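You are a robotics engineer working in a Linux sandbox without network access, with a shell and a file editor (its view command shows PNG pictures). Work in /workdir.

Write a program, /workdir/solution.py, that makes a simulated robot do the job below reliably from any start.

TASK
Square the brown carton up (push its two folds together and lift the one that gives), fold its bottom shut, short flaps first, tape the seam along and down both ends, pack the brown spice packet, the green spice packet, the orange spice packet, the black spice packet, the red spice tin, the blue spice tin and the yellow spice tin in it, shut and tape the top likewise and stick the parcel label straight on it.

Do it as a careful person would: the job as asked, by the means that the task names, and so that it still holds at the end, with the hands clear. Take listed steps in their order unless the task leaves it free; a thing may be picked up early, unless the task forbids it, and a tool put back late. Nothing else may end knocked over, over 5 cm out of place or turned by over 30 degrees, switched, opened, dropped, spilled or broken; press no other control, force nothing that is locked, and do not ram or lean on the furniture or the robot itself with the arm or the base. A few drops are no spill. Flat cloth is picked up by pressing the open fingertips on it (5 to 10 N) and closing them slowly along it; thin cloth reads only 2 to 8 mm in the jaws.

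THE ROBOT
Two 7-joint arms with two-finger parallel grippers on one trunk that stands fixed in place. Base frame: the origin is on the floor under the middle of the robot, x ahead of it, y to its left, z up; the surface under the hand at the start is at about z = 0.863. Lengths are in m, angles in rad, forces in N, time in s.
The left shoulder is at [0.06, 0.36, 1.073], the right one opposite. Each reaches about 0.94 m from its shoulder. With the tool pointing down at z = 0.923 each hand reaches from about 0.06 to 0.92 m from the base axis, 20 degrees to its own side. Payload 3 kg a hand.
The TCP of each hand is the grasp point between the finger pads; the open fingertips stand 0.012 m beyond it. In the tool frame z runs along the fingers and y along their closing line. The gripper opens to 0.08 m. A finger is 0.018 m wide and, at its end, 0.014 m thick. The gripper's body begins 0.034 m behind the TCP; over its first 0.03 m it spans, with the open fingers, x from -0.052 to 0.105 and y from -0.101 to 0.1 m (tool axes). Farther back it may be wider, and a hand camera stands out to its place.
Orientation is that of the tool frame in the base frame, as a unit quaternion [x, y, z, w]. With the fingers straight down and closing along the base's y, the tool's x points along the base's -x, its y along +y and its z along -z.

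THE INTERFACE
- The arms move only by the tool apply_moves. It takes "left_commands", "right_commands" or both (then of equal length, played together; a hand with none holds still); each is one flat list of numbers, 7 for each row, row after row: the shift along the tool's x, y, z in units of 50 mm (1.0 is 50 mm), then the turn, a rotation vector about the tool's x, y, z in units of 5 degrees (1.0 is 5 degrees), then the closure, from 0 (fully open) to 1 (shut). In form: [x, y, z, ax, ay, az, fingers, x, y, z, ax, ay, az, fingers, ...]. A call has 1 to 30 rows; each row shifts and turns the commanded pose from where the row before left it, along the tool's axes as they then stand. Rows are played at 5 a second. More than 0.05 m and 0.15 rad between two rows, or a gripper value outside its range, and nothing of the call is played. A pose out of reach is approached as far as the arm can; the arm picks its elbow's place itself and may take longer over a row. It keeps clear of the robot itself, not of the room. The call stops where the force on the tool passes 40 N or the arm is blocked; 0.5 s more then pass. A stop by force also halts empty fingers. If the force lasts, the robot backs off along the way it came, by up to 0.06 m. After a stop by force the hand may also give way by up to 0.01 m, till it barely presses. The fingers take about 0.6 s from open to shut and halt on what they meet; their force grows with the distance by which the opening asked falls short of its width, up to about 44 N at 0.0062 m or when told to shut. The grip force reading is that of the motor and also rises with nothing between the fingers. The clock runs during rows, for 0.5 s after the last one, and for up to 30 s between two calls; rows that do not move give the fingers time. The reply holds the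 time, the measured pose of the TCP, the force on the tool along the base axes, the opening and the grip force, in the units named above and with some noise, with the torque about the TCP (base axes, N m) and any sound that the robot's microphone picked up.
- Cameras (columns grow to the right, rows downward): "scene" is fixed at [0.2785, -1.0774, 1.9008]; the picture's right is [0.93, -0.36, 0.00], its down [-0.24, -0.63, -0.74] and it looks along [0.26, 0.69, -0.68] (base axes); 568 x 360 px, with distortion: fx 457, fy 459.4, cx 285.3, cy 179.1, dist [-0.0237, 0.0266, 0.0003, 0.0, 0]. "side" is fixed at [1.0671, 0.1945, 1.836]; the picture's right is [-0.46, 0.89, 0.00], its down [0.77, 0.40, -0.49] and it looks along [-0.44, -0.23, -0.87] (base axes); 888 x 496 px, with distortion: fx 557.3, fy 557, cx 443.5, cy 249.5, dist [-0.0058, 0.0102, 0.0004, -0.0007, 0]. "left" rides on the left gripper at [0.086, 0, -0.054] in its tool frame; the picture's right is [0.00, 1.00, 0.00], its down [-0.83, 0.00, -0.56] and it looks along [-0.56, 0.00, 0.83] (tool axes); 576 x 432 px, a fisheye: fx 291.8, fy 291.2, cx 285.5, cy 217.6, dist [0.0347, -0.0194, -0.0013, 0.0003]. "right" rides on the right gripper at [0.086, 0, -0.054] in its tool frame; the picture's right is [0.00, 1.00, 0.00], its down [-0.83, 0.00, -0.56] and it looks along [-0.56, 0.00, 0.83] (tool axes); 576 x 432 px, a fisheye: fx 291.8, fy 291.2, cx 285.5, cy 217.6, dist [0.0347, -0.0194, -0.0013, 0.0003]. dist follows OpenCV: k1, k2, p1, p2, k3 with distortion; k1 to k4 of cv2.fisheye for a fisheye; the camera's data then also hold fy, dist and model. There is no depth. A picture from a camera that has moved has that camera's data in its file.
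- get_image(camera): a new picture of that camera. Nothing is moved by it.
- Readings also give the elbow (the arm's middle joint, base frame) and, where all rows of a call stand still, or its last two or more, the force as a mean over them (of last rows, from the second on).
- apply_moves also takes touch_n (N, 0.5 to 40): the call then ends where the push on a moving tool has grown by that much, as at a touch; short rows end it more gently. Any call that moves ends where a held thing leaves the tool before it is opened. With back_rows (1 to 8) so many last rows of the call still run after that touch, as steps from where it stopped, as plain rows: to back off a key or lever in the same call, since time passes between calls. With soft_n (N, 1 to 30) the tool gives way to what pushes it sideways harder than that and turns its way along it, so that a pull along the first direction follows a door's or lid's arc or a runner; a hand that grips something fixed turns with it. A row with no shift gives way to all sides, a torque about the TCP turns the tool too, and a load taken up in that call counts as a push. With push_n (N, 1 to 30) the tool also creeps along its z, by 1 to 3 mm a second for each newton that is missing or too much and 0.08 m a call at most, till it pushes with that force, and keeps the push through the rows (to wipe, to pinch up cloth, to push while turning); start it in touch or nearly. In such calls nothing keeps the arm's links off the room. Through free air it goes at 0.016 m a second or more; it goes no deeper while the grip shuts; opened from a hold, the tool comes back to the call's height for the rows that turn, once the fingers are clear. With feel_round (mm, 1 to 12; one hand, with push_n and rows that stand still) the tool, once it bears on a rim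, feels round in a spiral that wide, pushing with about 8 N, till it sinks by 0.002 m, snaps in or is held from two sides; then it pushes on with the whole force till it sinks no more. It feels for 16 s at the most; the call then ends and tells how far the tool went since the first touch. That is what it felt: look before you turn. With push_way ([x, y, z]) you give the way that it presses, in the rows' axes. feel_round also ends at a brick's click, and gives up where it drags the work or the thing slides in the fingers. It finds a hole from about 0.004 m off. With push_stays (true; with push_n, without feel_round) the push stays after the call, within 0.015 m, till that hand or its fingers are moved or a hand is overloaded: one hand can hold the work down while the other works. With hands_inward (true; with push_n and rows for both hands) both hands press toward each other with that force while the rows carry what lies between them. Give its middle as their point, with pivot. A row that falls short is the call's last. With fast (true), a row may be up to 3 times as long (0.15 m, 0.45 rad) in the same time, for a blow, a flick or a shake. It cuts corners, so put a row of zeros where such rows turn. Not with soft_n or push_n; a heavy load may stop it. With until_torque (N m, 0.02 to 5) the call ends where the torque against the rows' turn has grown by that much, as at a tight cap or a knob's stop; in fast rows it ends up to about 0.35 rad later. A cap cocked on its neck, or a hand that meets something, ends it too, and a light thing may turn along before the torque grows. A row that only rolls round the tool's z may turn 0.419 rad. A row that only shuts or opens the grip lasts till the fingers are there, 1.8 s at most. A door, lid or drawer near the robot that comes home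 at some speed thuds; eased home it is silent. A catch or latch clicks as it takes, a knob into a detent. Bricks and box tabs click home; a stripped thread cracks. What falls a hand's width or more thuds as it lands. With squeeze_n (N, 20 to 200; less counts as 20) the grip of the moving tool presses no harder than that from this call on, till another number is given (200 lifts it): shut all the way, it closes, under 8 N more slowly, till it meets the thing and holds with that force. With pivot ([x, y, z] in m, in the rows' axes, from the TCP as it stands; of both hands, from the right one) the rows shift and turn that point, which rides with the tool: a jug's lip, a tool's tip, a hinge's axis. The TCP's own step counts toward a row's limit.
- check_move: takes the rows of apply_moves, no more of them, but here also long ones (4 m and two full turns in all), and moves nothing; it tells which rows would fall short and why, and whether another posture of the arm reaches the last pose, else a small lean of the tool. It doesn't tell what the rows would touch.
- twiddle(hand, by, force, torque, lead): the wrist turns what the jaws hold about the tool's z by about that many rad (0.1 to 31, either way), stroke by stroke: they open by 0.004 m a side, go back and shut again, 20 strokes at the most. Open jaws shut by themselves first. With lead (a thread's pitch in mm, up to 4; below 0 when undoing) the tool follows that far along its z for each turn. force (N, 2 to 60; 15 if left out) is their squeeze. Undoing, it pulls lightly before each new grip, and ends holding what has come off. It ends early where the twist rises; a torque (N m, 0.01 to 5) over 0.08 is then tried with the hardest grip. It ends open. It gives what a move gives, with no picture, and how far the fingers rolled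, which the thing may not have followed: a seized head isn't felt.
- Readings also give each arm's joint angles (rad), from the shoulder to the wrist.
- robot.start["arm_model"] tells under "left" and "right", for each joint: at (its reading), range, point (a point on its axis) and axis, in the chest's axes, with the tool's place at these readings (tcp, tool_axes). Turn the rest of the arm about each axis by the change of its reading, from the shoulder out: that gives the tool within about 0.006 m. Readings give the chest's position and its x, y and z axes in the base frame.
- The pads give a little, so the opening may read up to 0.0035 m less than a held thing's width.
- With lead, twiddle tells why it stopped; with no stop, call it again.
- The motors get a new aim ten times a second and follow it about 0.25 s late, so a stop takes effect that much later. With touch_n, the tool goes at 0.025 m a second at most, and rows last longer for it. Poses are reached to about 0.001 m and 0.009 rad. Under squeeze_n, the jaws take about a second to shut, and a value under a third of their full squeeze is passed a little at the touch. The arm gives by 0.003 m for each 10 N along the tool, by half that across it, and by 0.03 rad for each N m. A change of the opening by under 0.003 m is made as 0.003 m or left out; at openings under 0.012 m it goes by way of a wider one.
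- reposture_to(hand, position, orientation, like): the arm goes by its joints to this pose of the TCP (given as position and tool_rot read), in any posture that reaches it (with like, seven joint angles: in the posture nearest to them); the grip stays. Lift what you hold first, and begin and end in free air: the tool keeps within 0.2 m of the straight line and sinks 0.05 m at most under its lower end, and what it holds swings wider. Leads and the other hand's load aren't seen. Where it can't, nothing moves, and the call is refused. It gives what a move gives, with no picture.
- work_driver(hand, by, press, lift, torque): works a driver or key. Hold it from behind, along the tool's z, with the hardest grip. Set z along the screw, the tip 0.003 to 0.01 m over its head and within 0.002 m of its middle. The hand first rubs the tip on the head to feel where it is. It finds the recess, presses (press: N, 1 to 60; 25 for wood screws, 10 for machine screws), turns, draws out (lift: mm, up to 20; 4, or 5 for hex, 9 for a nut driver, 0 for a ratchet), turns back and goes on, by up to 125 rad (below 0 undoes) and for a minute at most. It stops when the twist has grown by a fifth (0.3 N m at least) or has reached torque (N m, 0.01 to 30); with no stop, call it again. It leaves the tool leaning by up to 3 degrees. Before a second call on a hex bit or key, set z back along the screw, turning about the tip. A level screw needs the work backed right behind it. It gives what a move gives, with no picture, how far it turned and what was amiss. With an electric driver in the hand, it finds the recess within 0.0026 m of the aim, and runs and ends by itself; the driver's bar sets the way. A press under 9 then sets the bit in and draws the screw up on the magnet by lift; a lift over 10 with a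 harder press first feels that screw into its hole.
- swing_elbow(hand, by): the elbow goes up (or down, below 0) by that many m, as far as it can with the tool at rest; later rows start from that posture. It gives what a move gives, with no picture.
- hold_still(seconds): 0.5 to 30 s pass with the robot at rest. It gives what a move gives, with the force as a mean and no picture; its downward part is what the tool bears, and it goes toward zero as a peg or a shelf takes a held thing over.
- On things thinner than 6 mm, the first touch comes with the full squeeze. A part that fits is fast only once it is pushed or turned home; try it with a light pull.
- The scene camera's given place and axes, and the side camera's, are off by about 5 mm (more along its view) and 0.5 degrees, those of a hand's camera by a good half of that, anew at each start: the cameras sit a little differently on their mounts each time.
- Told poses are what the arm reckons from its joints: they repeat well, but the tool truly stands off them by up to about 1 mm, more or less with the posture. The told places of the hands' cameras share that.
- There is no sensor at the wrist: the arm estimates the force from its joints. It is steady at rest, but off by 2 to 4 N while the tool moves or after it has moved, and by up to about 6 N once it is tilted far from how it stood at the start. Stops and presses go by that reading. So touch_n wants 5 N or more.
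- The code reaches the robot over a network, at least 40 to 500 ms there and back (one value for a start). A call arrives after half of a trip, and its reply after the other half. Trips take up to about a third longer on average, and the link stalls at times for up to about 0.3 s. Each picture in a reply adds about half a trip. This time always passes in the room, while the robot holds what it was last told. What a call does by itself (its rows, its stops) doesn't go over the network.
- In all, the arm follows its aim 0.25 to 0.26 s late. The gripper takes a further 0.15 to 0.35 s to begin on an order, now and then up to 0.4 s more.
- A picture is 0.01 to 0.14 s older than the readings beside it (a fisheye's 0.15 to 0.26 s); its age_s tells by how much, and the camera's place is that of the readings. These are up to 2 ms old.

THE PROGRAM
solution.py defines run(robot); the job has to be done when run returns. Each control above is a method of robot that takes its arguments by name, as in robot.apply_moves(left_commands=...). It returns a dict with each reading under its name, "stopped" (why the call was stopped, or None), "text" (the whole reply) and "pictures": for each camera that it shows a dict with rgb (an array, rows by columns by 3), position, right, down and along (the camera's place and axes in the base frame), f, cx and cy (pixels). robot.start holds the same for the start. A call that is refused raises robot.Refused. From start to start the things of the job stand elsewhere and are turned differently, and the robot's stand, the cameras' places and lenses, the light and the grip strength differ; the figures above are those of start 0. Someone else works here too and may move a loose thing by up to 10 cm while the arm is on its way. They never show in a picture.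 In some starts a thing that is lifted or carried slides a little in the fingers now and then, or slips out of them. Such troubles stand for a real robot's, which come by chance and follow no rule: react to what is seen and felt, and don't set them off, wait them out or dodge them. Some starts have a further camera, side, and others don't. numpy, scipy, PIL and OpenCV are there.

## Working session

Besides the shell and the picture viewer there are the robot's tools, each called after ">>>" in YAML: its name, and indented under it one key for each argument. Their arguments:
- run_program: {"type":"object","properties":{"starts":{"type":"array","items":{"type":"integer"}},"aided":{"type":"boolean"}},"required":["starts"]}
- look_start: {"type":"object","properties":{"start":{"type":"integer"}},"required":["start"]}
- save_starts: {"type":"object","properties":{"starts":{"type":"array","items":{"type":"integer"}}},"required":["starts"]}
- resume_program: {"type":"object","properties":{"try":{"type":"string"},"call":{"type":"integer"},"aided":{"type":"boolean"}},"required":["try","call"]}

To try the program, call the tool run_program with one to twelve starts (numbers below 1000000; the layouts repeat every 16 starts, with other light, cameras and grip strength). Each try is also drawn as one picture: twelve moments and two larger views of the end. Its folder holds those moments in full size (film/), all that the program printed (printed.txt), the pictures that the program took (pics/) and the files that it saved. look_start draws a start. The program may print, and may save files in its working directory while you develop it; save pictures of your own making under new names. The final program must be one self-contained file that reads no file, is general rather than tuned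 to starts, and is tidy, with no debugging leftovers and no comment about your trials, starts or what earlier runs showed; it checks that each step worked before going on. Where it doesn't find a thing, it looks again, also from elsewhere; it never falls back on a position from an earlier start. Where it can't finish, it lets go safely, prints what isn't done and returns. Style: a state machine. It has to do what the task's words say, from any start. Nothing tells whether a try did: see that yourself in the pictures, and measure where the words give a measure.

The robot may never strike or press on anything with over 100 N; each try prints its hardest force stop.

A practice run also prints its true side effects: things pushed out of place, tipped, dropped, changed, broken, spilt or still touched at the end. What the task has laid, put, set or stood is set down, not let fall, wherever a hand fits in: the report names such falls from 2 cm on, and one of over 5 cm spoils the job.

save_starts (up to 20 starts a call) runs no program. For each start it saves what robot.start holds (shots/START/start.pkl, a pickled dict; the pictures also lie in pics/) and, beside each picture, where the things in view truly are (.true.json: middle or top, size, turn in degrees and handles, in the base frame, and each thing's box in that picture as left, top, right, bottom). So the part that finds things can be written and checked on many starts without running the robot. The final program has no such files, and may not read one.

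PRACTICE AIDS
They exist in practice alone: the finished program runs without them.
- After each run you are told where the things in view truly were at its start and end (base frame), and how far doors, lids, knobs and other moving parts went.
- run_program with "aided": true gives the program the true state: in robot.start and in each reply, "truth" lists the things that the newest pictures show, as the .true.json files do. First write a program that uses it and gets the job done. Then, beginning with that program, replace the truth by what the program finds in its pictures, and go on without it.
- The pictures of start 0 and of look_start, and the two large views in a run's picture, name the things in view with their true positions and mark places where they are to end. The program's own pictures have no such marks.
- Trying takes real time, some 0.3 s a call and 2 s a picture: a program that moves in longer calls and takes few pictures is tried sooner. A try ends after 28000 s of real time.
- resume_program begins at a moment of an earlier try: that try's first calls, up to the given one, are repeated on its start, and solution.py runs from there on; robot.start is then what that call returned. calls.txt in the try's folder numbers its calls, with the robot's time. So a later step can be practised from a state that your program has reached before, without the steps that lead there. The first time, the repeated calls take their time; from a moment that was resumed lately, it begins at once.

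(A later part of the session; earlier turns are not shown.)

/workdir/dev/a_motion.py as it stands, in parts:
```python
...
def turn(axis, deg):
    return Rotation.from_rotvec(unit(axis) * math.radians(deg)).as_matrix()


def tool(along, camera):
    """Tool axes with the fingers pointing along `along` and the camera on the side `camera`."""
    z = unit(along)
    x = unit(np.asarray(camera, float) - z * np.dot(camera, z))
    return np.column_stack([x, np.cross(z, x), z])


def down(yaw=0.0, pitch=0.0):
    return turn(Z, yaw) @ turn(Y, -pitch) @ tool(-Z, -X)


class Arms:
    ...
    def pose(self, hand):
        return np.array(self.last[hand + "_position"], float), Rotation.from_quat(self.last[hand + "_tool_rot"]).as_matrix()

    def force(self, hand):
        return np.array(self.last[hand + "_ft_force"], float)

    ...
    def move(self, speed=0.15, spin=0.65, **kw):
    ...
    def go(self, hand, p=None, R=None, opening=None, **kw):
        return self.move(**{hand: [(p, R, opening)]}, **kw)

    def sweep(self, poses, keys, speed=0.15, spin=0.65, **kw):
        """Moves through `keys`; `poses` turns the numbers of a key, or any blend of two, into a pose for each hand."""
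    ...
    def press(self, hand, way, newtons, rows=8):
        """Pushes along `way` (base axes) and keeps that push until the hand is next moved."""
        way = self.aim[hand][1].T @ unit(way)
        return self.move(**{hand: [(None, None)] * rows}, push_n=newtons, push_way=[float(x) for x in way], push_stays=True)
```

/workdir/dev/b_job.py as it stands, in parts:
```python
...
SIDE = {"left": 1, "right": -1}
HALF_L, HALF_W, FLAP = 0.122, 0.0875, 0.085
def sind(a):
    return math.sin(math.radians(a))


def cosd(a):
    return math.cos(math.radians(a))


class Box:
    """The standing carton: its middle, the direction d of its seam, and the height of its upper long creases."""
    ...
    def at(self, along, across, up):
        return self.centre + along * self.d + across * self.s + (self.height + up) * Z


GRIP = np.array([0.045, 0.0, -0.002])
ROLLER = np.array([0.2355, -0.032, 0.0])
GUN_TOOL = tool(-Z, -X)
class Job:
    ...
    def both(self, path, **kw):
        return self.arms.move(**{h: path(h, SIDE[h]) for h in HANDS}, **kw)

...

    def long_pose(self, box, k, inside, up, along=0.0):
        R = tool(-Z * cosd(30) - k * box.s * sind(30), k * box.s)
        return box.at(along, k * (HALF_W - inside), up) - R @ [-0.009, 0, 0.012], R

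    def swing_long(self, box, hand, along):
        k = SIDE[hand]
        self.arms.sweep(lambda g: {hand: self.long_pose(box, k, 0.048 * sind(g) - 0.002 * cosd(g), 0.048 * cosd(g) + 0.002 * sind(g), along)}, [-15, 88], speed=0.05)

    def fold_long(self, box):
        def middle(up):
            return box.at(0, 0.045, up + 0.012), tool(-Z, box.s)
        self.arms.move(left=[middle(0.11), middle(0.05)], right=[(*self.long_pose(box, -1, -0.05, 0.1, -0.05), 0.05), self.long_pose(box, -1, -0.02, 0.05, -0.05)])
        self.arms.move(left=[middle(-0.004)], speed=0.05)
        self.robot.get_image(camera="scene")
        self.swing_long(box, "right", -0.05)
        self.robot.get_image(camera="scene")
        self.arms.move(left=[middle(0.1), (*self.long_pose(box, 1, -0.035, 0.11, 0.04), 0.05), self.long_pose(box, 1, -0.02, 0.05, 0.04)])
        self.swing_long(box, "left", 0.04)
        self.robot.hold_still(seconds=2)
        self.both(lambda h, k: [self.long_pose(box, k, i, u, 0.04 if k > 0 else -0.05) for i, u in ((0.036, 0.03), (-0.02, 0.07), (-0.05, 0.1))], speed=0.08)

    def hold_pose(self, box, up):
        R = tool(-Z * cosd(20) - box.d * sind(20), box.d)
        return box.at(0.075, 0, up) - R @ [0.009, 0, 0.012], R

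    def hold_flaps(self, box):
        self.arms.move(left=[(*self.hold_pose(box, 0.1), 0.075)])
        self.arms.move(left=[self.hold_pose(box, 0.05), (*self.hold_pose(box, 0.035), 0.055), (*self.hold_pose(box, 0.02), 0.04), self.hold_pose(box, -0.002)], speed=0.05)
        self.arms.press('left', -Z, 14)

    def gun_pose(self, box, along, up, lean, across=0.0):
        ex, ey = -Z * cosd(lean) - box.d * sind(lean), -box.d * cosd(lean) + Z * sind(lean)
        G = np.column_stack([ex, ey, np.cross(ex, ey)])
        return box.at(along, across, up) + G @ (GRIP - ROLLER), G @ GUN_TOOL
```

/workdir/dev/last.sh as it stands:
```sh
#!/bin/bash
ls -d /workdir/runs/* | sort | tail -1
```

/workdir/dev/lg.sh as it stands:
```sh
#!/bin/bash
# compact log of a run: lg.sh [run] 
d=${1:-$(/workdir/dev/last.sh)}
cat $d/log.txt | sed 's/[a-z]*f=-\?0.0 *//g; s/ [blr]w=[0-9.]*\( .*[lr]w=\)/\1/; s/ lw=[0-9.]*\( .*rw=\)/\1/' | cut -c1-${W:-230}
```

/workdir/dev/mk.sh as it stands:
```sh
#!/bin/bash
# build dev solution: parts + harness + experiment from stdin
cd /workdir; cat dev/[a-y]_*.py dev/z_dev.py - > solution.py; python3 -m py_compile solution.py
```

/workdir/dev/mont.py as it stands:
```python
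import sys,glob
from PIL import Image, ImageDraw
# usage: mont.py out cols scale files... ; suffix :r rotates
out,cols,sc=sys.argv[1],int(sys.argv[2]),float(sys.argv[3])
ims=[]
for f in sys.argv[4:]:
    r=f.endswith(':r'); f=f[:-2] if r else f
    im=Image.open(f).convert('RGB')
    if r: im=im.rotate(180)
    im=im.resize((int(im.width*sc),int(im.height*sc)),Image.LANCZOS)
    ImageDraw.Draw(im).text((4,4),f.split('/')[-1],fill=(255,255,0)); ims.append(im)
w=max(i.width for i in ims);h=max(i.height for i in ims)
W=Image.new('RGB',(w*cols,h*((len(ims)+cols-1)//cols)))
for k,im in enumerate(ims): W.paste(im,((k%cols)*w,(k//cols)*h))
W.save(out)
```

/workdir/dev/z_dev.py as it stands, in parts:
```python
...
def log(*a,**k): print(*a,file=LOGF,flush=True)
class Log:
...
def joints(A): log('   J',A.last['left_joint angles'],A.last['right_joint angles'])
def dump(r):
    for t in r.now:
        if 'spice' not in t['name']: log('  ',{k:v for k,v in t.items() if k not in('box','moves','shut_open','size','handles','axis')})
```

```bash
cd /workdir
python3 - <<'E'
s=open('dev/b_job.py').read()
a=s.index('    def long_pose'); b=s.index('    def hold_pose')
s=s[:a]+'''    def long_pose(self, box, k, inside, up, along=0.0):
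        R = tool(-Z * cosd(30) - k * box.s * sind(30), k * box.s)
        return box.at(along, k * (HALF_W - inside), up) - R @ [-0.009, 0, 0.012], R

    def swing_long(self, box, hand):
        def poses(g):
            r = np.interp(g, [0, 35, 90], [0.078, 0.057, 0.052])
            return {hand: self.long_pose(box, SIDE[hand], r * sind(g) - 0.002 * cosd(g), r * cosd(g) + 0.002 * sind(g))}
        self.arms.sweep(poses, [-12, 35, 87], speed=0.05)

    def fold_long(self, box):
        def middle(up):
            return box.at(0, 0.045, up + 0.012), tool(-Z, box.s)
        self.arms.move(left=[middle(0.11), middle(0.05)], right=[self.long_pose(box, -1, -0.05, 0.11), self.long_pose(box, -1, -0.02, 0.076)])
        self.arms.move(left=[middle(-0.012)], speed=0.05)
        self.swing_long(box, "right")
        self.arms.move(left=[middle(0.1), self.long_pose(box, 1, -0.035, 0.11), self.long_pose(box, 1, -0.02, 0.076)])
        self.swing_long(box, "left")
        self.robot.hold_still(seconds=2)
        self.both(lambda h, k: [self.long_pose(box, k, i, u) for i, u in ((0.04, 0.035), (-0.02, 0.07), (-0.05, 0.1))], speed=0.08)

'''+s[b:]
s+='''
    def tape(self, box):
        A = self.arms

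        def roll(keys, **kw):
            return A.sweep(lambda along, up, lean: {"right": self.gun_pose(box, along, up, lean)}, keys, **kw)

        def bear(along, up, lean, give, free):
            for _ in range(2):
                self.robot.hold_still(seconds=0.5)
                up += np.clip((self.robot.hold_still(seconds=0.5)["right_ft_force"][2] - free - 8) * give, -0.002, 0.003)
                roll([(along, up, lean)])
            return up
        A.move(right=[([0.52, -0.3, 1.2], None), ([0.55, -0.2, 1.25], self.gun_pose(box, 0, 0, 90)[1]), self.gun_pose(box, -0.25, 0.15, 45)])
        roll([(-0.25, 0.15, 45), (-0.17, 0.06, -15), (-0.155, -0.055, -15)])
        free = self.robot.hold_still(seconds=0.5)["right_ft_force"][2]
        joints(A)
        roll([(-0.155, -0.055, -15), (-0.1315, -0.055, -15), (-0.1315, -0.002, -15)], speed=0.04)
        roll([(-0.1235 - 0.008 * cosd(g), 0.013 * sind(g), -15) for g in (0, 30, 60, 90)] + [(-0.105, 0.013, -15)], speed=0.03)
        up = bear(-0.105, 0.013, -15, 0.0003, free)
        roll([(-0.105, up, -15), (0.0, up, -15)], speed=0.05)
        A.move(left=[self.hold_pose(box, 0.03), (*self.long_pose(box, 1, 0.025, 0.04, 0.05), 0.08), self.long_pose(box, 1, 0.025, 0.004, 0.03)], speed=0.1)
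        A.press("left", -Z, 18)
        roll([(0, up, -15), (0, up + 0.003, 0), (0, up + 0.003, 30), (0, up - 0.003, 54)])
        up = bear(0, up - 0.003, 54, 0.0007, free)
        roll([(0, up, 54), (0.115, up, 54)], speed=0.05)
        roll([(0.1215 + 0.01 * sind(g), up * cosd(g), 54) for g in (0, 30, 60, 90)], speed=0.03)
        joints(A)
        roll([(0.1315, 0, 54), (0.1315, -0.06, 54)], speed=0.04)
        joints(A)
        self.robot.get_image(camera="scene")
        for a, b in ((54, 48), (48, 42), (42, 36), (36, 30)):
            roll([(0.1315, -0.06, a), (0.1315, -0.06, b)])
        roll([(0.1315, -0.06, 30), (0.16, -0.06, 35), (0.17, 0.05, 35)])
'''
open('dev/b_job.py','w').write(s)
E
dev/mk.sh <<'E'
def run(robot):
    r=Log(robot); j=Job(r); a=j.arms
    b=Box((0.531,0.029),170,0.187)
    j.fold_long(b); r.get_image(camera='scene')
    a.go('right',[0.5,-0.25,1.15],down(0),0.08)
    j.hold_flaps(b); joints(a); r.get_image(camera='left')
    dump(r)
    G=turn(Z,-3.3); o=np.array([0.465,-0.3454,0.892])
    g=o+G@GRIP; R=G@GUN_TOOL
    a.move(right=[(g+[0,0,0.08],R,0.05),(g,R)])
    a.move(right=[(None,None,0.0)]*4)
    a.move(right=[(g+[0,0,0.03],R),(g+[0,0,0.25],R)],speed=0.1)
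    j.tape(b)
    r.get_image(camera='scene')
E
```

```text
(no output)
```

>>> resume_program:
  try: "runs/025_start12"
  call: 85
  aided: true

```text
start 12: the program ran to its end; ended at 260 s after 47 calls; force stops 0; side effects: parcel gun is still touched; parcel pilau is still touched; picture: runs/027_start12/film.png
truly, at the start (base frame, m): brown carton middle [0.602, 0.064, 0.865], turned -101.0 degrees; spice packet middle [0.744, 0.444, 0.882], turned 120.0 degrees; brown carton inside top [0.558, 0.072, 0.951], turned -101.0 degrees; spice packet middle [0.47, 0.273, 0.882], turned -100.0 degrees; spice packet middle [0.468, 0.425, 0.882], turned 10.0 degrees; spice packet middle [0.712, 0.275, 0.882], turned -146.0 degrees; spice tin middle [0.392, 0.135, 0.882], turned -170.0 degrees; spice tin middle [0.362, 0.234, 0.882], turned -122.0 degrees; spice tin middle [0.604, 0.298, 0.882], turned -111.0 degrees; parcel label middle [0.671, -0.505, 0.938], turned -93.0 degrees; brown carton back top flap middle [0.663, -0.12, 0.875], turned to 0.0 degrees (shut 90.0, open 0.0); brown carton back wall middle [0.571, -0.103, 0.875], turned to 178.0 degrees (shut 90.0, open 0.0); brown carton right top flap middle [0.653, -0.154, 0.868], turned to -0.0 degrees (shut 90.0, open 0.0); brown carton front top flap middle [0.694, 0.047, 0.865], turned to 0.0 degrees (shut 90.0, open 0.0); brown carton back bottom flap middle [0.479, -0.086, 0.875], turned to 0.0 degrees (shut 90.0, open 0.0); brown carton left top flap middle [0.697, 0.082, 0.872], turned to 0.0 degrees (shut 90.0, open 0.0)
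truly, at the end (base frame, m): brown carton middle [0.195, 0.011, 0.999], turned -15.0 degrees; spice packet middle [0.744, 0.444, 0.882], turned 120.0 degrees; brown carton inside top [0.217, 0.094, 1.044], turned -15.0 degrees; spice packet middle [0.47, 0.273, 0.882], turned -100.0 degrees; spice packet middle [0.468, 0.425, 0.882], turned 10.0 degrees; spice packet middle [0.712, 0.275, 0.882], turned -146.0 degrees; spice tin middle [0.029, 0.233, 0.759], turned -14.0 degrees; spice tin middle [0.362, 0.234, 0.882], turned -122.0 degrees; spice tin middle [0.604, 0.298, 0.882], turned -111.0 degrees; parcel label middle [0.671, -0.505, 0.938], turned -93.0 degrees; red tape gun middle [0.329, 0.066, 1.234], turned -11.0 degrees; brown carton right wall middle [0.337, 0.063, 0.999], turned to 88.5 degrees (shut 90.0, open 0.0); brown carton right top flap middle [0.337, 0.063, 0.91], turned to 0.0 degrees (shut 90.0, open 0.0); brown carton right bottom flap middle [0.296, 0.075, 1.046], turned to 89.7 degrees (shut 90.0, open 0.0); brown carton back bottom flap middle [0.233, 0.136, 1.05], turned to 90.0 degrees (shut 90.0, open 0.0); brown carton front bottom flap middle [0.206, 0.052, 1.05], turned to 89.9 degrees (shut 90.0, open 0.0)
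truly, parts that move: brown carton back top flap turns from 90 (shut) to 0 (open) degrees: 0 at the start, 0 to 0 on the way, 0 at the end; brown carton back wall turns from 90 (shut) to 0 (open) degrees: 178 at the start, 91 to 178 on the way, 92.2 at the end; brown carton right top flap turns from 90 (shut) to 0 (open) degrees: -0 at the start, -0 to -0 on the way, 0 at the end; brown carton front top flap turns from 90 (shut) to 0 (open) degrees: 0 at the start, 0 to 0 on the way, 0 at the end; brown carton back bottom flap turns from 90 (shut) to 0 (open) degrees: 0 at the start, 0 to 90.3 on the way, 90 at the end; brown carton left top flap turns from 90 (shut) to 0 (open) degrees: 0 at the start, 0 to 0 on the way, 0 at the end; brown carton left bottom flap turns from 90 (shut) to 0 (open) degrees: 61 at the start, 61 to 96.9 on the way, 89.7 at the end; brown carton right bottom flap turns from 90 (shut) to 0 (open) degrees: 59.5 at the start, 59.5 to 96.2 on the way, 89.7 at the end
```

```bash
cd /workdir; W=220 dev/lg.sh | grep -v hold_still ; d=$(dev/last.sh); python3 dev/mont.py v/a.png 2 1.2 $(ls $d/pics/*scene.png | tail -3) $(ls $d/pics/*left.png | tail -1):r; tail -1 $d/calls.txt
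```

```text
#1  t172 L(0.5386,0.0735,1.1116) F(-1.6,-1.0,-1.3) o0.0794 R(0.5097,-0.0898,1.1325) F(-0.1,-0.2,-1.8) o0.0801 C(0.516,-0.055,0.999) y-10 t90 bbf=0.1 fbf=1.0 lbf=61.0 lw=89.0 rbf=59.5  
#2  t174 L(0.5393,0.0737,1.0524) F(-3.0,-0.8,7.9) o0.0798 C(0.516,-0.056,0.999) y-10 t90 bbf=0.1 fbf=1.0 lbf=96.9 lw=88.2 rbf=96.1  
#3  t177 R(0.5232,-0.0176,1.0663) F(3.3,2.7,8.0) o0.0798 C(0.515,-0.050,0.999) y-10 t90 bbf=4.2 fbf=90.4 lbf=96.9 lw=87.7 rbf=96.2  
#4  t180 L(0.5513,0.1490,1.1318) F(0.0,-2.2,-0.3) o0.0794 C(0.515,-0.051,0.999) y-10 t90 bbf=1.1 fbf=90.0 lbf=89.7 lw=87.7 rbf=89.7  
#5  t183 L(0.5401,0.0775,1.0666) F(0.9,-6.2,11.3) o0.0794 C(0.515,-0.050,0.999) y-10 t90 bbf=90.3 fbf=90.3 lbf=90.0 rbf=90.0 rw=87.7  
#7  t188 L(0.5575,0.1786,1.1560) F(-1.1,-3.1,-2.4) o0.0794 R(0.5049,-0.1203,1.1567) F(0.6,-0.3,-1.3) o0.0801 C(0.515,-0.050,0.999) y-10 t90 bbf=49.4 fbf=52.4 lbf=88.8 rbf=88.8 rw=87.9  
#8 img scene C(0.515,-0.050,0.999) y-10 t90 bbf=49.4 fbf=52.4 lbf=88.8 rbf=88.8 rw=87.9
#9  t191 R(0.4995,-0.2496,1.1518) F(-2.4,1.5,-0.4) o0.0801 C(0.515,-0.050,0.999) y-10 t90 bbf=49.4 fbf=52.4 lbf=88.8 lw=87.9 rbf=88.8  
#10  t195 L(0.4621,0.0430,1.1632) F(-1.0,-0.4,-1.0) o0.0745 C(0.515,-0.050,0.999) y-10 t90 bbf=49.4 fbf=52.4 lbf=88.8 lw=87.9 rbf=88.8  
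#11  t198 L(0.4618,0.0419,1.0665) F(-2.3,-0.3,8.1) o0.0395 C(0.515,-0.054,0.999) y-9 t90 bbf=89.9 fbf=90.0 lbf=89.7 lw=87.8 rbf=89.7  
#12  t200 L(0.4618,0.0418,1.0660) F(-2.6,-0.8,14.8) o0.0395 C(0.515,-0.054,0.999) y-9 t90 bbf=90.3 fbf=90.3 lbf=90.0 lw=87.8 rbf=90.0  
   J [-0.443, -0.513, 1.117, 2.421, 0.456, 0.684, 0.204] [-0.368, -0.393, 0.534, 2.213, 0.206, 1.278, 0.07]
#13 img left C(0.515,-0.054,0.999) y-9 t90 bbf=90.3 fbf=90.3 lbf=90.0 lw=87.8 rbf=90.0
   {'name': 'brown carton', 'centre': [0.515, -0.054, 0.999], 'yaw': -9.0, 'tilt': 90, 'foot_top_z': [0.949, 1.05]}
   {'name': 'brown carton inside', 'top': [0.529, 0.032, 1.044], 'yaw': -9.0}
   {'name': 'parcel label', 'centre': [0.671, -0.505, 0.938], 'yaw': -93.0, 'tilt': 0, 'foot_top_z': [0.937, 0.939]}
   {'name': 'brown carton left bottom flap', 'centre': [0.454, 0.042, 1.046], 'pivot': [0.412, 0.051, 1.046], 'now': 90.0}
   {'name': 'brown carton front bottom flap', 'centre': [0.522, -0.011, 1.05], 'pivot': [0.515, -0.054, 1.05], 'now': 90.3}
   {'name': 'brown carton left wall', 'centre': [0.412, 0.051, 0.999], 'pivot': [0.43, 0.134, 0.999], 'now': 87.8}
   {'name': 'brown carton back bottom flap', 'centre': [0.542, 0.074, 1.05], 'pivot': [0.549, 0.116, 1.05], 'now': 90.3}
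   {'name': 'brown carton back wall', 'centre': [0.549, 0.116, 0.999], 'pivot': [0.667, 0.096, 0.999], 'now': 92.2}
   {'name': 'brown carton right bottom flap', 'centre': [0.61, 0.02, 1.046], 'pivot': [0.652, 0.012, 1.046], 'now': 90.0}
#14  t202 R(0.5097,-0.3484,0.8922) F(-1.5,1.6,-1.2) o0.0500 C(0.515,-0.054,0.999) y-9 t90 bbf=90.3 fbf=90.3 lbf=90.0 lw=87.8  
#15  t204 R(0.5094,-0.3487,0.8918) F(-2.5,0.9,-0.7) o0.0220 C(0.515,-0.054,0.999) y-9 t90 bbf=90.3 fbf=90.3 lbf=90.0 lw=87.8  
#16  t208 R(0.5095,-0.3479,1.1421) F(-0.2,1.4,-5.0) o0.0220 C(0.515,-0.054,0.999) y-9 t90 bbf=90.3 fbf=90.3 lbf=90.0 lw=87.8  
#17  t213 R(0.6664,0.0086,1.3577) F(0.8,-4.2,-6.9) o0.0220 C(0.515,-0.054,0.999) y-9 t90 bbf=90.3 fbf=90.3 lbf=90.0 lw=87.8  
#18  t216 R(0.7620,-0.0092,1.1715) F(-0.5,-3.9,-5.5) o0.0220 C(0.515,-0.054,0.999) y-9 t90 bbf=90.3 fbf=90.3 lbf=90.0 lw=87.8  
   J [-0.442, -0.51, 1.115, 2.421, 0.45, 0.682, 0.208] [-0.009, 0.552, 0.368, 1.492, 1.623, 1.054, 1.328]
#20  t220 R(0.7406,-0.0062,1.2241) F(5.2,-3.8,-6.7) o0.0220 C(0.515,-0.054,0.999) y-9 t90 bbf=90.3 fbf=90.3 lbf=90.0 lw=87.8  heard: rip
#21  t223 R(0.7154,-0.0032,1.2460) F(12.8,-6.5,8.8) o0.0238 C(0.515,-0.054,0.999) y-9 t90 bbf=90.3 fbf=90.3 lbf=90.0 lw=87.8  heard: rip
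#24  t226 R(0.7153,-0.0030,1.2461) F(11.6,-6.0,3.5) o0.0238 C(0.515,-0.054,0.999) y-9 t90 bbf=90.3 fbf=90.3 lbf=90.0 lw=87.8  
#27  t228 R(0.7152,-0.0029,1.2461) F(11.5,-6.0,3.5) o0.0238 C(0.515,-0.054,0.999) y-9 t90 bbf=90.3 fbf=90.3 lbf=90.0 lw=87.8  
#28  t231 R(0.6150,0.0128,1.2427) F(16.9,-5.3,-6.4) o0.0374 C(0.513,-0.054,1.001) y-9 t90 bbf=90.3 fbf=90.3 lbf=90.0 lw=87.8  heard: rip
#29  t236 L(0.5140,0.1097,1.0545) F(-0.1,-1.6,-0.2) o0.0801 C(0.235,0.006,0.999) y-22 t90 bbf=89.8 rbf=89.7 rw=87.8  heard: snap, thud
#30  t238 L(0.5140,0.1101,1.0061) F(-1.9,-1.5,-1.0) o0.0801 C(0.235,0.006,0.999) y-22 t90 bbf=89.8 rbf=89.7 rw=87.8  
#31  t241 R(0.3970,0.0547,1.2001) F(0.4,-4.0,-5.0) o0.0220 C(0.235,0.006,0.999) y-22 t90 bbf=89.8 fbf=89.9 rbf=89.7 rw=87.8  
#34  t244 R(0.3973,0.0547,1.1986) F(2.3,-3.8,-4.8) o0.0220 C(0.235,0.006,0.999) y-22 t90 bbf=89.8 fbf=89.9 rbf=89.7 rw=87.8  
#37  t247 R(0.3973,0.0545,1.1966) F(1.4,-3.4,-6.0) o0.0220 C(0.235,0.006,0.999) y-22 t90 bbf=89.8 fbf=89.9 rbf=89.7 rw=87.8  
#38  t250 R(0.2829,0.0742,1.1978) F(1.3,-4.5,-4.5) o0.0220 C(0.235,0.006,0.999) y-22 t90 bbf=89.8 fbf=89.9 rbf=89.7 rw=87.8  
#39  t252 R(0.2670,0.0769,1.1891) F(0.3,-4.1,-5.1) o0.0220 C(0.235,0.006,0.999) y-22 t90 bbf=89.8 fbf=89.9 lbf=89.7 rbf=89.7 rw=87.8  
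   J [0.051, -0.003, 0.332, 2.337, 0.728, 0.838, -1.868] [0.307, -0.785, 0.712, 2.73, 2.512, 0.888, 0.026]
#40  t254 R(0.2676,0.0788,1.1403) F(3.4,-2.6,27.4) o0.0220 C(0.196,0.011,0.999) y-15 t90 bbf=90.0 fbf=89.9 lbf=89.7 rbf=89.7 rw=87.8  
   J [0.051, -0.003, 0.332, 2.337, 0.728, 0.838, -1.868] [0.269, -0.712, 0.784, 2.766, 2.587, 0.932, -0.066]
#41 img scene C(0.196,0.011,0.999) y-15 t90 bbf=90.0 fbf=89.9 lbf=89.7 rbf=89.7 rw=87.8
#42  t255 R(0.2818,0.0748,1.1415) F(2.2,-3.7,-7.0) o0.0220 C(0.195,0.010,0.999) y-15 t90 bbf=90.0 fbf=89.9 lbf=89.7 rbf=89.7 rw=88.5  
#43  t256 R(0.2987,0.0716,1.1534) F(0.9,-3.9,-5.5) o0.0220 C(0.195,0.010,0.999) y-15 t90 bbf=90.0 fbf=89.9 lbf=89.7 rbf=89.7 rw=88.5  
#44  t257 R(0.3150,0.0686,1.1639) F(1.2,-4.0,-6.0) o0.0220 C(0.195,0.010,0.999) y-15 t90 bbf=90.0 fbf=89.9 rbf=89.7 rw=88.5  
#45  t258 R(0.3332,0.0661,1.1717) F(0.5,-3.1,-6.1) o0.0220 C(0.195,0.010,0.999) y-15 t90 bbf=90.0 fbf=89.9 rbf=89.7 rw=88.5  
#46  t260 R(0.2802,0.0749,1.2752) F(1.6,-3.4,-7.8) o0.0220 C(0.195,0.011,0.999) y-15 t90 bbf=90.0 fbf=89.9 rbf=89.7 rw=88.5  
#47 img scene C(0.195,0.011,0.999) y-15 t90 bbf=90.0 fbf=89.9 rbf=89.7 rw=88.5
132 260.1 s get_image
```

View /workdir/v/a.png

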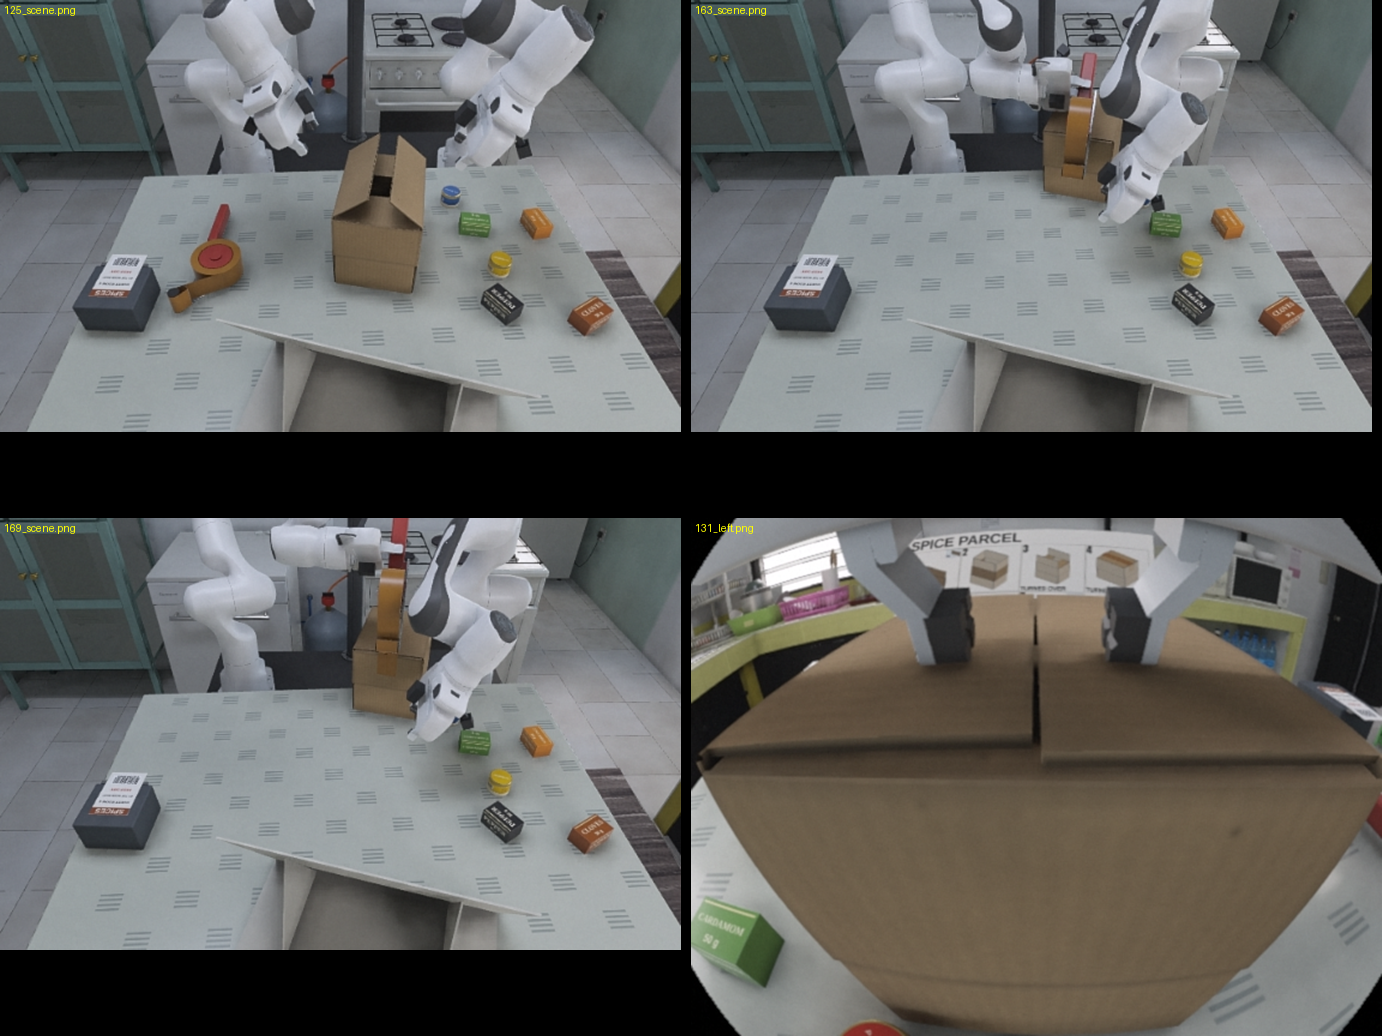

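```bash
cd /workdir
python3 - <<'E'
s=open('dev/a_motion.py').read()
s+='''
    def trim(self, *hands):
        """In free air: takes out whatever lies between where the hands were told to be and where they are."""
        goals = {h: [self.aim[h]] * 2 for h in hands}
        self.aim.update({h: self.pose(h) for h in hands})
        return self.move(**goals)
'''
open('dev/a_motion.py','w').write(s)
s=open('dev/b_job.py').read()
a=s.index('    def tape(')
s=s[:a]+'''    def tape(self, box):
        A = self.arms

        def roll(keys, **kw):
            return A.sweep(lambda along, up, lean: {"right": self.gun_pose(box, along, up, lean)}, keys, **kw)

        def bear(along, up, lean, give):
            roll([(along, up, lean)] * 3)
            free = A.force("right")[2]
            for _ in range(12):
                push = A.force("right")[2] - free
                if push > 6.5:
                    break
                up -= min(8 - push, 6) * give
                roll([(along, up, lean)] * 3)
            return up
        A.move(right=[([0.52, -0.3, 1.2], None), ([0.55, -0.2, 1.25], self.gun_pose(box, 0, 0, 90)[1]), self.gun_pose(box, -0.25, 0.15, 45)])
        roll([(-0.25, 0.15, 45), (-0.17, 0.06, 0), (-0.155, -0.06, 0)])
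        A.trim("right")
        joints(A)
        roll([(-0.155, -0.06, 0), (-0.1315, -0.06, 0), (-0.1315, 0.008, 0), (-0.129, 0.018, 0), (-0.113, 0.018, 22)], speed=0.04)
        up = bear(-0.113, 0.018, 22, 0.00022)
        roll([(-0.113, up, 22), (-0.045, up, 22)], speed=0.05)
        self.robot.get_image(camera="left")
        A.move(left=[self.hold_pose(box, 0.03), (*self.long_pose(box, 1, 0.025, 0.04, 0.07), 0.08), self.long_pose(box, 1, 0.025, 0.004, 0.03)], speed=0.1)
        A.press("left", -Z, 18)
        roll([(-0.045, up, 22), (-0.045, up + 0.003, 26), (-0.045, up + 0.003, 54)])
        up = bear(-0.045, up + 0.003, 54, 0.0005)
        roll([(-0.045, up, 54), (0.115, up, 54)], speed=0.05)
        roll([(0.1215 + 0.01 * sind(g), up * cosd(g), 54) for g in (0, 30, 60, 90)], speed=0.03)
        joints(A)
        roll([(0.1315, 0, 54), (0.1315, -0.06, 54)], speed=0.04)
        joints(A)
        self.robot.get_image(camera="scene")
        for a, b in ((54, 48), (48, 42), (42, 36), (36, 30)):
            roll([(0.1315, -0.06, a), (0.1315, -0.06, b)])
        roll([(0.1315, -0.06, 30), (0.16, -0.06, 35), (0.17, 0.05, 35)])
'''
open('dev/b_job.py','w').write(s)
E
dev/mk.sh <<'E'
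def run(robot):
    r=Log(robot); j=Job(r); a=j.arms
    b=Box((0.532,0.0315),170.9,0.187)
    G=turn(Z,-3.3); o=np.array([0.465,-0.3454,0.892])
    g=o+G@GRIP; R=G@GUN_TOOL
    a.move(right=[(g+[0,0,0.05],R,0.05)]); a.trim('right'); a.go('right',g)
    a.move(right=[(None,None,0.0)]*4)
    a.move(right=[(g+[0,0,0.03],R),(g+[0,0,0.25],R)],speed=0.1)
    j.tape(b)
    r.get_image(camera='scene')
E
```

```text
(no output)
```

>>> resume_program:
  try: "runs/027_start12"
  call: 98
  aided: true

```text
start 12: the program ran to its end; ended at 260 s after 32 calls; force stops 0; side effects: parcel back bottom is still touched; parcel gun is still touched; picture: runs/028_start12/film.png
truly, at the start (base frame, m): brown carton middle [0.602, 0.064, 0.865], turned -101.0 degrees; spice packet middle [0.744, 0.444, 0.882], turned 120.0 degrees; brown carton inside top [0.558, 0.072, 0.951], turned -101.0 degrees; spice packet middle [0.47, 0.273, 0.882], turned -100.0 degrees; spice packet middle [0.468, 0.425, 0.882], turned 10.0 degrees; spice packet middle [0.712, 0.275, 0.882], turned -146.0 degrees; spice tin middle [0.392, 0.135, 0.882], turned -170.0 degrees; spice tin middle [0.362, 0.234, 0.882], turned -122.0 degrees; spice tin middle [0.604, 0.298, 0.882], turned -111.0 degrees; parcel label middle [0.671, -0.505, 0.938], turned -93.0 degrees; brown carton back top flap middle [0.663, -0.12, 0.875], turned to 0.0 degrees (shut 90.0, open 0.0); brown carton back wall middle [0.571, -0.103, 0.875], turned to 178.0 degrees (shut 90.0, open 0.0); brown carton right top flap middle [0.653, -0.154, 0.868], turned to -0.0 degrees (shut 90.0, open 0.0); brown carton front top flap middle [0.694, 0.047, 0.865], turned to 0.0 degrees (shut 90.0, open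 0.0); brown carton back bottom flap middle [0.479, -0.086, 0.875], turned to 0.0 degrees (shut 90.0, open 0.0); brown carton left top flap middle [0.697, 0.082, 0.872], turned to 0.0 degrees (shut 90.0, open 0.0)
truly, at the end (base frame, m): brown carton middle [0.53, -0.056, 0.999], turned -9.0 degrees; spice packet middle [0.744, 0.444, 0.882], turned 120.0 degrees; brown carton inside top [0.544, 0.03, 1.044], turned -9.0 degrees; spice packet middle [0.47, 0.273, 0.882], turned -100.0 degrees; spice packet middle [0.468, 0.425, 0.882], turned 10.0 degrees; spice packet middle [0.712, 0.275, 0.882], turned -146.0 degrees; spice tin middle [0.392, 0.135, 0.882], turned -170.0 degrees; spice tin middle [0.362, 0.234, 0.882], turned -122.0 degrees; spice tin middle [0.604, 0.298, 0.882], turned -111.0 degrees; parcel label middle [0.671, -0.505, 0.938], turned -93.0 degrees; brown carton back bottom flap middle [0.557, 0.072, 1.05], turned to 90.2 degrees (shut 90.0, open 0.0); red tape gun middle [0.327, 0.062, 1.243], turned -9.0 degrees; brown carton back wall middle [0.564, 0.115, 0.999], turned to 92.3 degrees (shut 90.0, open 0.0); brown carton left bottom flap middle [0.469, 0.041, 1.046], turned to 90.0 degrees (shut 90.0, open 0.0); brown carton left wall middle [0.427, 0.049, 0.999], turned to 87.7 degrees (shut 90.0, open 0.0); brown carton front bottom flap middle [0.537, -0.013, 1.05], turned to 90.2 degrees (shut 90.0, open 0.0)
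truly, parts that move: brown carton back top flap turns from 90 (shut) to 0 (open) degrees: 0 at the start, 0 to 0 on the way, 0 at the end; brown carton back wall turns from 90 (shut) to 0 (open) degrees: 178 at the start, 91 to 178 on the way, 92.3 at the end; brown carton right top flap turns from 90 (shut) to 0 (open) degrees: -0 at the start, -0 to -0 on the way, -0 at the end; brown carton front top flap turns from 90 (shut) to 0 (open) degrees: 0 at the start, 0 to 0 on the way, 0 at the end; brown carton back bottom flap turns from 90 (shut) to 0 (open) degrees: 0 at the start, 0 to 90.3 on the way, 90.2 at the end; brown carton left top flap turns from 90 (shut) to 0 (open) degrees: 0 at the start, 0 to 0 on the way, 0 at the end; brown carton left bottom flap turns from 90 (shut) to 0 (open) degrees: 61 at the start, 61 to 96.9 on the way, 90 at the end; brown carton right bottom flap turns from 90 (shut) to 0 (open) degrees: 59.5 at the start, 59.5 to 96.2 on the way, 90 at the end
```

```bash
cd /workdir; W=220 dev/lg.sh | sed 's/ bbf.*[lr]w=/ w=/' ; d=$(dev/last.sh); python3 dev/mont.py v/a.png 3 1 $(ls $d/pics/*scene.png | tail -2) $(ls $d/pics/*left.png | tail -1):r; tail -1 $d/calls.txt
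```

```text
#1  t202 R(0.5091,-0.3488,0.9405) F(0.0,0.3,-1.2) o0.0500 C(0.515,-0.054,0.999) y-9 t90 w=87.8  
#2  t203 R(0.5101,-0.3486,0.9400) F(-1.2,0.1,0.1) o0.0500 C(0.515,-0.054,0.999) y-9 t90 w=87.8  
#3  t204 R(0.5097,-0.3480,0.8900) F(-1.0,0.9,-1.4) o0.0500 C(0.515,-0.054,0.999) y-9 t90 w=87.8  
#4  t206 R(0.5097,-0.3481,0.8903) F(-1.1,0.8,-2.3) o0.0220 C(0.515,-0.054,0.999) y-9 t90 w=87.8  
#5  t209 R(0.5103,-0.3479,1.1408) F(-0.7,0.9,-4.4) o0.0220 C(0.515,-0.054,0.999) y-9 t90 w=87.8  
#6  t214 R(0.6714,0.0115,1.3565) F(0.8,-4.3,-6.3) o0.0220 C(0.515,-0.054,0.999) y-9 t90 w=87.8  
#7  t218 R(0.7186,0.0036,1.1790) F(2.9,-2.6,-5.9) o0.0220 C(0.515,-0.054,0.999) y-9 t90 w=87.8  
#8  t219 R(0.7172,0.0039,1.1809) F(2.7,-3.8,-5.3) o0.0220 C(0.515,-0.054,0.999) y-9 t90 w=87.8  
   J [-0.44, -0.51, 1.114, 2.421, 0.45, 0.684, 0.206] [-0.049, 0.433, 0.431, 1.651, 1.665, 1.052, 1.028]
#9  t225 R(0.6038,0.0214,1.2576) F(0.0,-3.4,-7.0) o0.0220 C(0.515,-0.054,0.999) y-9 t90 w=87.8  
#10  t226 R(0.6041,0.0213,1.2577) F(0.0,-3.4,-7.2) o0.0220 C(0.515,-0.054,0.999) y-9 t90 w=87.8  
#11  t227 R(0.6039,0.0213,1.2571) F(0.4,-4.4,-6.6) o0.0220 C(0.515,-0.054,0.999) y-9 t90 w=87.8  
#12  t228 R(0.6033,0.0213,1.2561) F(1.8,-3.2,-3.1) o0.0220 C(0.515,-0.054,0.999) y-9 t90 w=87.8  
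#13  t229 R(0.6037,0.0213,1.2560) F(1.6,-2.8,0.3) o0.0220 C(0.515,-0.054,0.999) y-9 t90 w=87.8  heard: rip
#14  t232 R(0.5369,0.0318,1.2555) F(1.2,-3.6,-1.7) o0.0220 C(0.515,-0.054,0.999) y-9 t90 w=87.8  heard: rip
#15 img left C(0.515,-0.054,0.999) y-9 t90 w=87.8
#16  t236 L(0.5125,0.1126,1.0664) F(-14.4,0.0,31.7) o0.0794 C(0.527,-0.056,0.999) y-9 t90 w=87.8  heard: rip
#17  t238 L(0.5126,0.1127,1.0666) F(-8.8,-1.0,16.7) o0.0794 C(0.527,-0.056,0.999) y-9 t90 w=87.7  
#18  t240 R(0.4450,0.0458,1.2062) F(0.7,-3.7,-6.9) o0.0220 C(0.528,-0.056,0.999) y-9 t90 w=87.7  
#19  t242 R(0.4447,0.0459,1.2072) F(-0.5,-4.8,-6.1) o0.0220 C(0.528,-0.056,0.999) y-9 t90 w=87.7  
#20  t243 R(0.4443,0.0456,1.2041) F(1.3,-4.1,-4.6) o0.0220 C(0.528,-0.056,0.999) y-9 t90 w=87.7  
#21  t244 R(0.4450,0.0460,1.2022) F(1.3,-3.7,0.4) o0.0220 C(0.528,-0.056,0.999) y-9 t90 w=87.7  heard: rip
#22  t245 R(0.4441,0.0461,1.2016) F(0.9,-4.8,2.4) o0.0220 C(0.528,-0.056,0.999) y-9 t90 w=87.7  
#23  t249 R(0.2862,0.0705,1.2023) F(0.1,-3.1,-0.2) o0.0220 C(0.528,-0.056,0.999) y-9 t90 w=87.7  heard: rip, rip, rip
#24  t251 R(0.2707,0.0729,1.1904) F(-0.1,-4.6,-6.1) o0.0220 C(0.528,-0.056,0.999) y-9 t90 w=87.7  
   J [0.07, -0.126, 0.279, 2.274, 0.67, 0.997, -1.763] [0.312, -0.773, 0.677, 2.731, 2.463, 0.913, 0.049]
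#25  t253 R(0.2705,0.0725,1.1300) F(-0.4,-3.6,-6.5) o0.0220 C(0.528,-0.056,0.999) y-9 t90 w=87.7  
   J [0.07, -0.126, 0.279, 2.274, 0.67, 0.997, -1.763] [0.269, -0.675, 0.756, 2.8, 2.588, 1.011, -0.12]
#26 img scene C(0.528,-0.056,0.999) y-9 t90 w=87.7
#27  t255 R(0.2850,0.0706,1.1436) F(1.9,-2.9,-6.7) o0.0220 C(0.528,-0.056,0.999) y-9 t90 w=87.7  
#28  t256 R(0.3015,0.0677,1.1551) F(1.0,-4.5,-6.3) o0.0220 C(0.528,-0.056,0.999) y-9 t90 w=87.7  
#29  t257 R(0.3189,0.0657,1.1654) F(-0.2,-3.7,-6.8) o0.0220 C(0.528,-0.056,0.999) y-9 t90 w=87.7  
#30  t258 R(0.3347,0.0641,1.1743) F(-6.4,-4.1,-1.6) o0.0220 C(0.530,-0.056,0.999) y-9 t90 w=87.7  
#31  t260 R(0.2830,0.0705,1.2771) F(1.1,-3.2,-7.0) o0.0220 C(0.530,-0.055,0.999) y-9 t90 w=87.7  
#32 img scene C(0.530,-0.056,0.999) y-9 t90 w=87.7
130 260.3 s get_image
```

View /workdir/v/a.png

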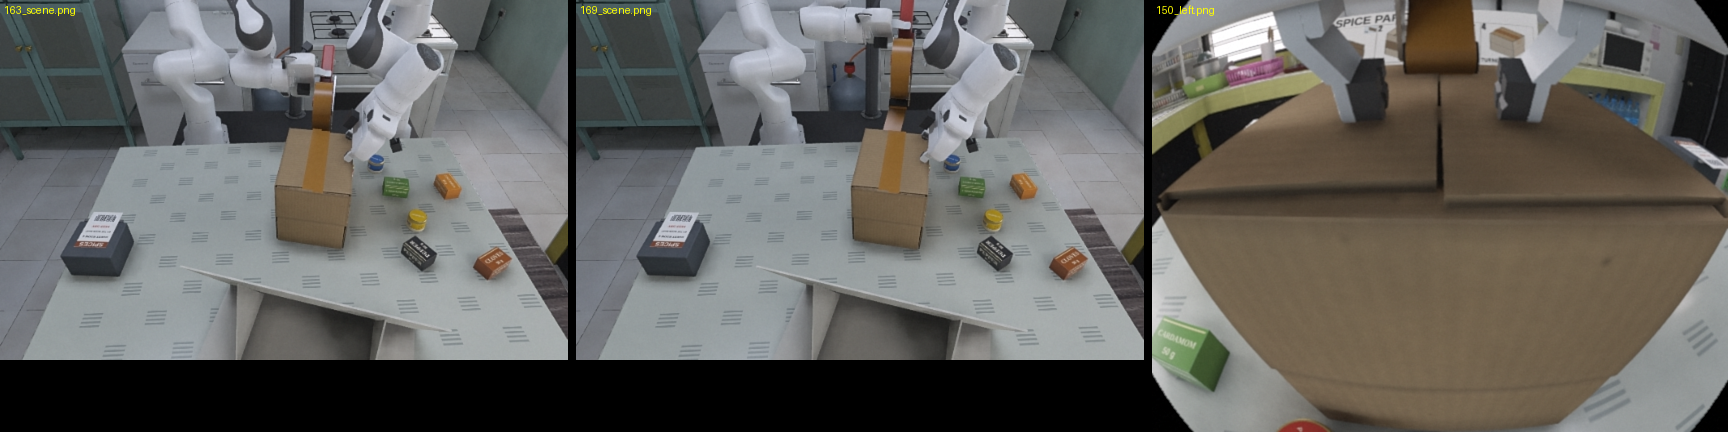

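```bash
cd /workdir; dev/mk.sh <<'E'
def run(robot):
    r=Log(robot); j=Job(r); a=j.arms; a.grip['right']=1.0
    b=Box((0.532,0.0315),170.9,0.187)
    def roll(keys, **kw):
        a.sweep(lambda along, up, lean: {"right": j.gun_pose(b, along, up, lean)}, keys, **kw)
        p,R=a.pose('right'); G=R@GUN_TOOL.T; q=p+G@(ROLLER-GRIP)-b.at(0,0,0)
        log('    ',keys[-1],'roller %.4f %.4f %.4f'%(q@b.d,q@b.s,q[2]),'Fd %.1f'%(a.force('right')@b.d),'Ts %.2f'%(np.array(a.last['right_torque'])@b.s),[(t['centre'],t['yaw']) for t in r.now if 'gun' in t['name']])
    r.quiet=True
    for al in (-0.145,-0.139,-0.136,-0.133,-0.130,-0.127,-0.124):
        roll([(al,-0.06,0)]*3,speed=0.03)
    r.quiet=False
    roll([(-0.124,-0.06,0),(-0.124,-0.02,0)],speed=0.03)
    roll([(-0.124,-0.02,0),(-0.145,0.03,0)],speed=0.03)
    r.get_image(camera='scene')
E
```

```text
(no output)
```

>>> resume_program:
  try: "runs/028_start12"
  call: 106
  aided: true

```text
start 12: the program ran to its end; ended at 232 s after 10 calls; force stops 0; side effects: parcel back bottom is still touched; parcel front bottom is still touched; parcel gun is still touched; picture: runs/029_start12/film.png
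truly, at the start (base frame, m): brown carton middle [0.602, 0.064, 0.865], turned -101.0 degrees; spice packet middle [0.744, 0.444, 0.882], turned 120.0 degrees; brown carton inside top [0.558, 0.072, 0.951], turned -101.0 degrees; spice packet middle [0.47, 0.273, 0.882], turned -100.0 degrees; spice packet middle [0.468, 0.425, 0.882], turned 10.0 degrees; spice packet middle [0.712, 0.275, 0.882], turned -146.0 degrees; spice tin middle [0.392, 0.135, 0.882], turned -170.0 degrees; spice tin middle [0.362, 0.234, 0.882], turned -122.0 degrees; spice tin middle [0.604, 0.298, 0.882], turned -111.0 degrees; parcel label middle [0.671, -0.505, 0.938], turned -93.0 degrees; brown carton back top flap middle [0.663, -0.12, 0.875], turned to 0.0 degrees (shut 90.0, open 0.0); brown carton back wall middle [0.571, -0.103, 0.875], turned to 178.0 degrees (shut 90.0, open 0.0); brown carton right top flap middle [0.653, -0.154, 0.868], turned to -0.0 degrees (shut 90.0, open 0.0); brown carton front top flap middle [0.694, 0.047, 0.865], turned to 0.0 degrees (shut 90.0, open 0.0); brown carton back bottom flap middle [0.479, -0.086, 0.875], turned to 0.0 degrees (shut 90.0, open 0.0); brown carton left top flap middle [0.697, 0.082, 0.872], turned to 0.0 degrees (shut 90.0, open 0.0)
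truly, at the end (base frame, m): brown carton middle [0.515, -0.054, 0.999], turned -9.0 degrees; spice packet middle [0.744, 0.444, 0.882], turned 120.0 degrees; brown carton inside top [0.529, 0.032, 1.044], turned -9.0 degrees; spice packet middle [0.47, 0.273, 0.882], turned -100.0 degrees; spice packet middle [0.468, 0.425, 0.882], turned 10.0 degrees; spice packet middle [0.712, 0.275, 0.882], turned -146.0 degrees; spice tin middle [0.392, 0.135, 0.882], turned -170.0 degrees; spice tin middle [0.362, 0.234, 0.882], turned -122.0 degrees; spice tin middle [0.604, 0.298, 0.882], turned -111.0 degrees; parcel label middle [0.671, -0.505, 0.938], turned -93.0 degrees; brown carton left bottom flap middle [0.454, 0.042, 1.046], turned to 90.0 degrees (shut 90.0, open 0.0); red tape gun middle [0.724, 0.001, 1.218], turned -79.0 degrees; brown carton front bottom flap middle [0.522, -0.011, 1.05], turned to 90.3 degrees (shut 90.0, open 0.0); brown carton left wall middle [0.412, 0.051, 0.999], turned to 87.8 degrees (shut 90.0, open 0.0); brown carton back bottom flap middle [0.542, 0.074, 1.05], turned to 90.3 degrees (shut 90.0, open 0.0); brown carton back wall middle [0.549, 0.117, 0.999], turned to 92.2 degrees (shut 90.0, open 0.0)
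truly, parts that move: brown carton back top flap turns from 90 (shut) to 0 (open) degrees: 0 at the start, 0 to 0 on the way, 0 at the end; brown carton back wall turns from 90 (shut) to 0 (open) degrees: 178 at the start, 92.2 to 178 on the way, 92.2 at the end; brown carton right top flap turns from 90 (shut) to 0 (open) degrees: -0 at the start, -0 to -0 on the way, -0 at the end; brown carton front top flap turns from 90 (shut) to 0 (open) degrees: 0 at the start, 0 to 0 on the way, 0 at the end; brown carton back bottom flap turns from 90 (shut) to 0 (open) degrees: 0 at the start, 0 to 90.3 on the way, 90.3 at the end; brown carton left top flap turns from 90 (shut) to 0 (open) degrees: 0 at the start, 0 to 0 on the way, 0 at the end; brown carton left bottom flap turns from 90 (shut) to 0 (open) degrees: 90 at the start, 90 to 90 on the way, 90 at the end; brown carton front bottom flap turns from 90 (shut) to 0 (open) degrees: 90.3 at the start, 90.3 to 90.3 on the way, 90.3 at the end
```

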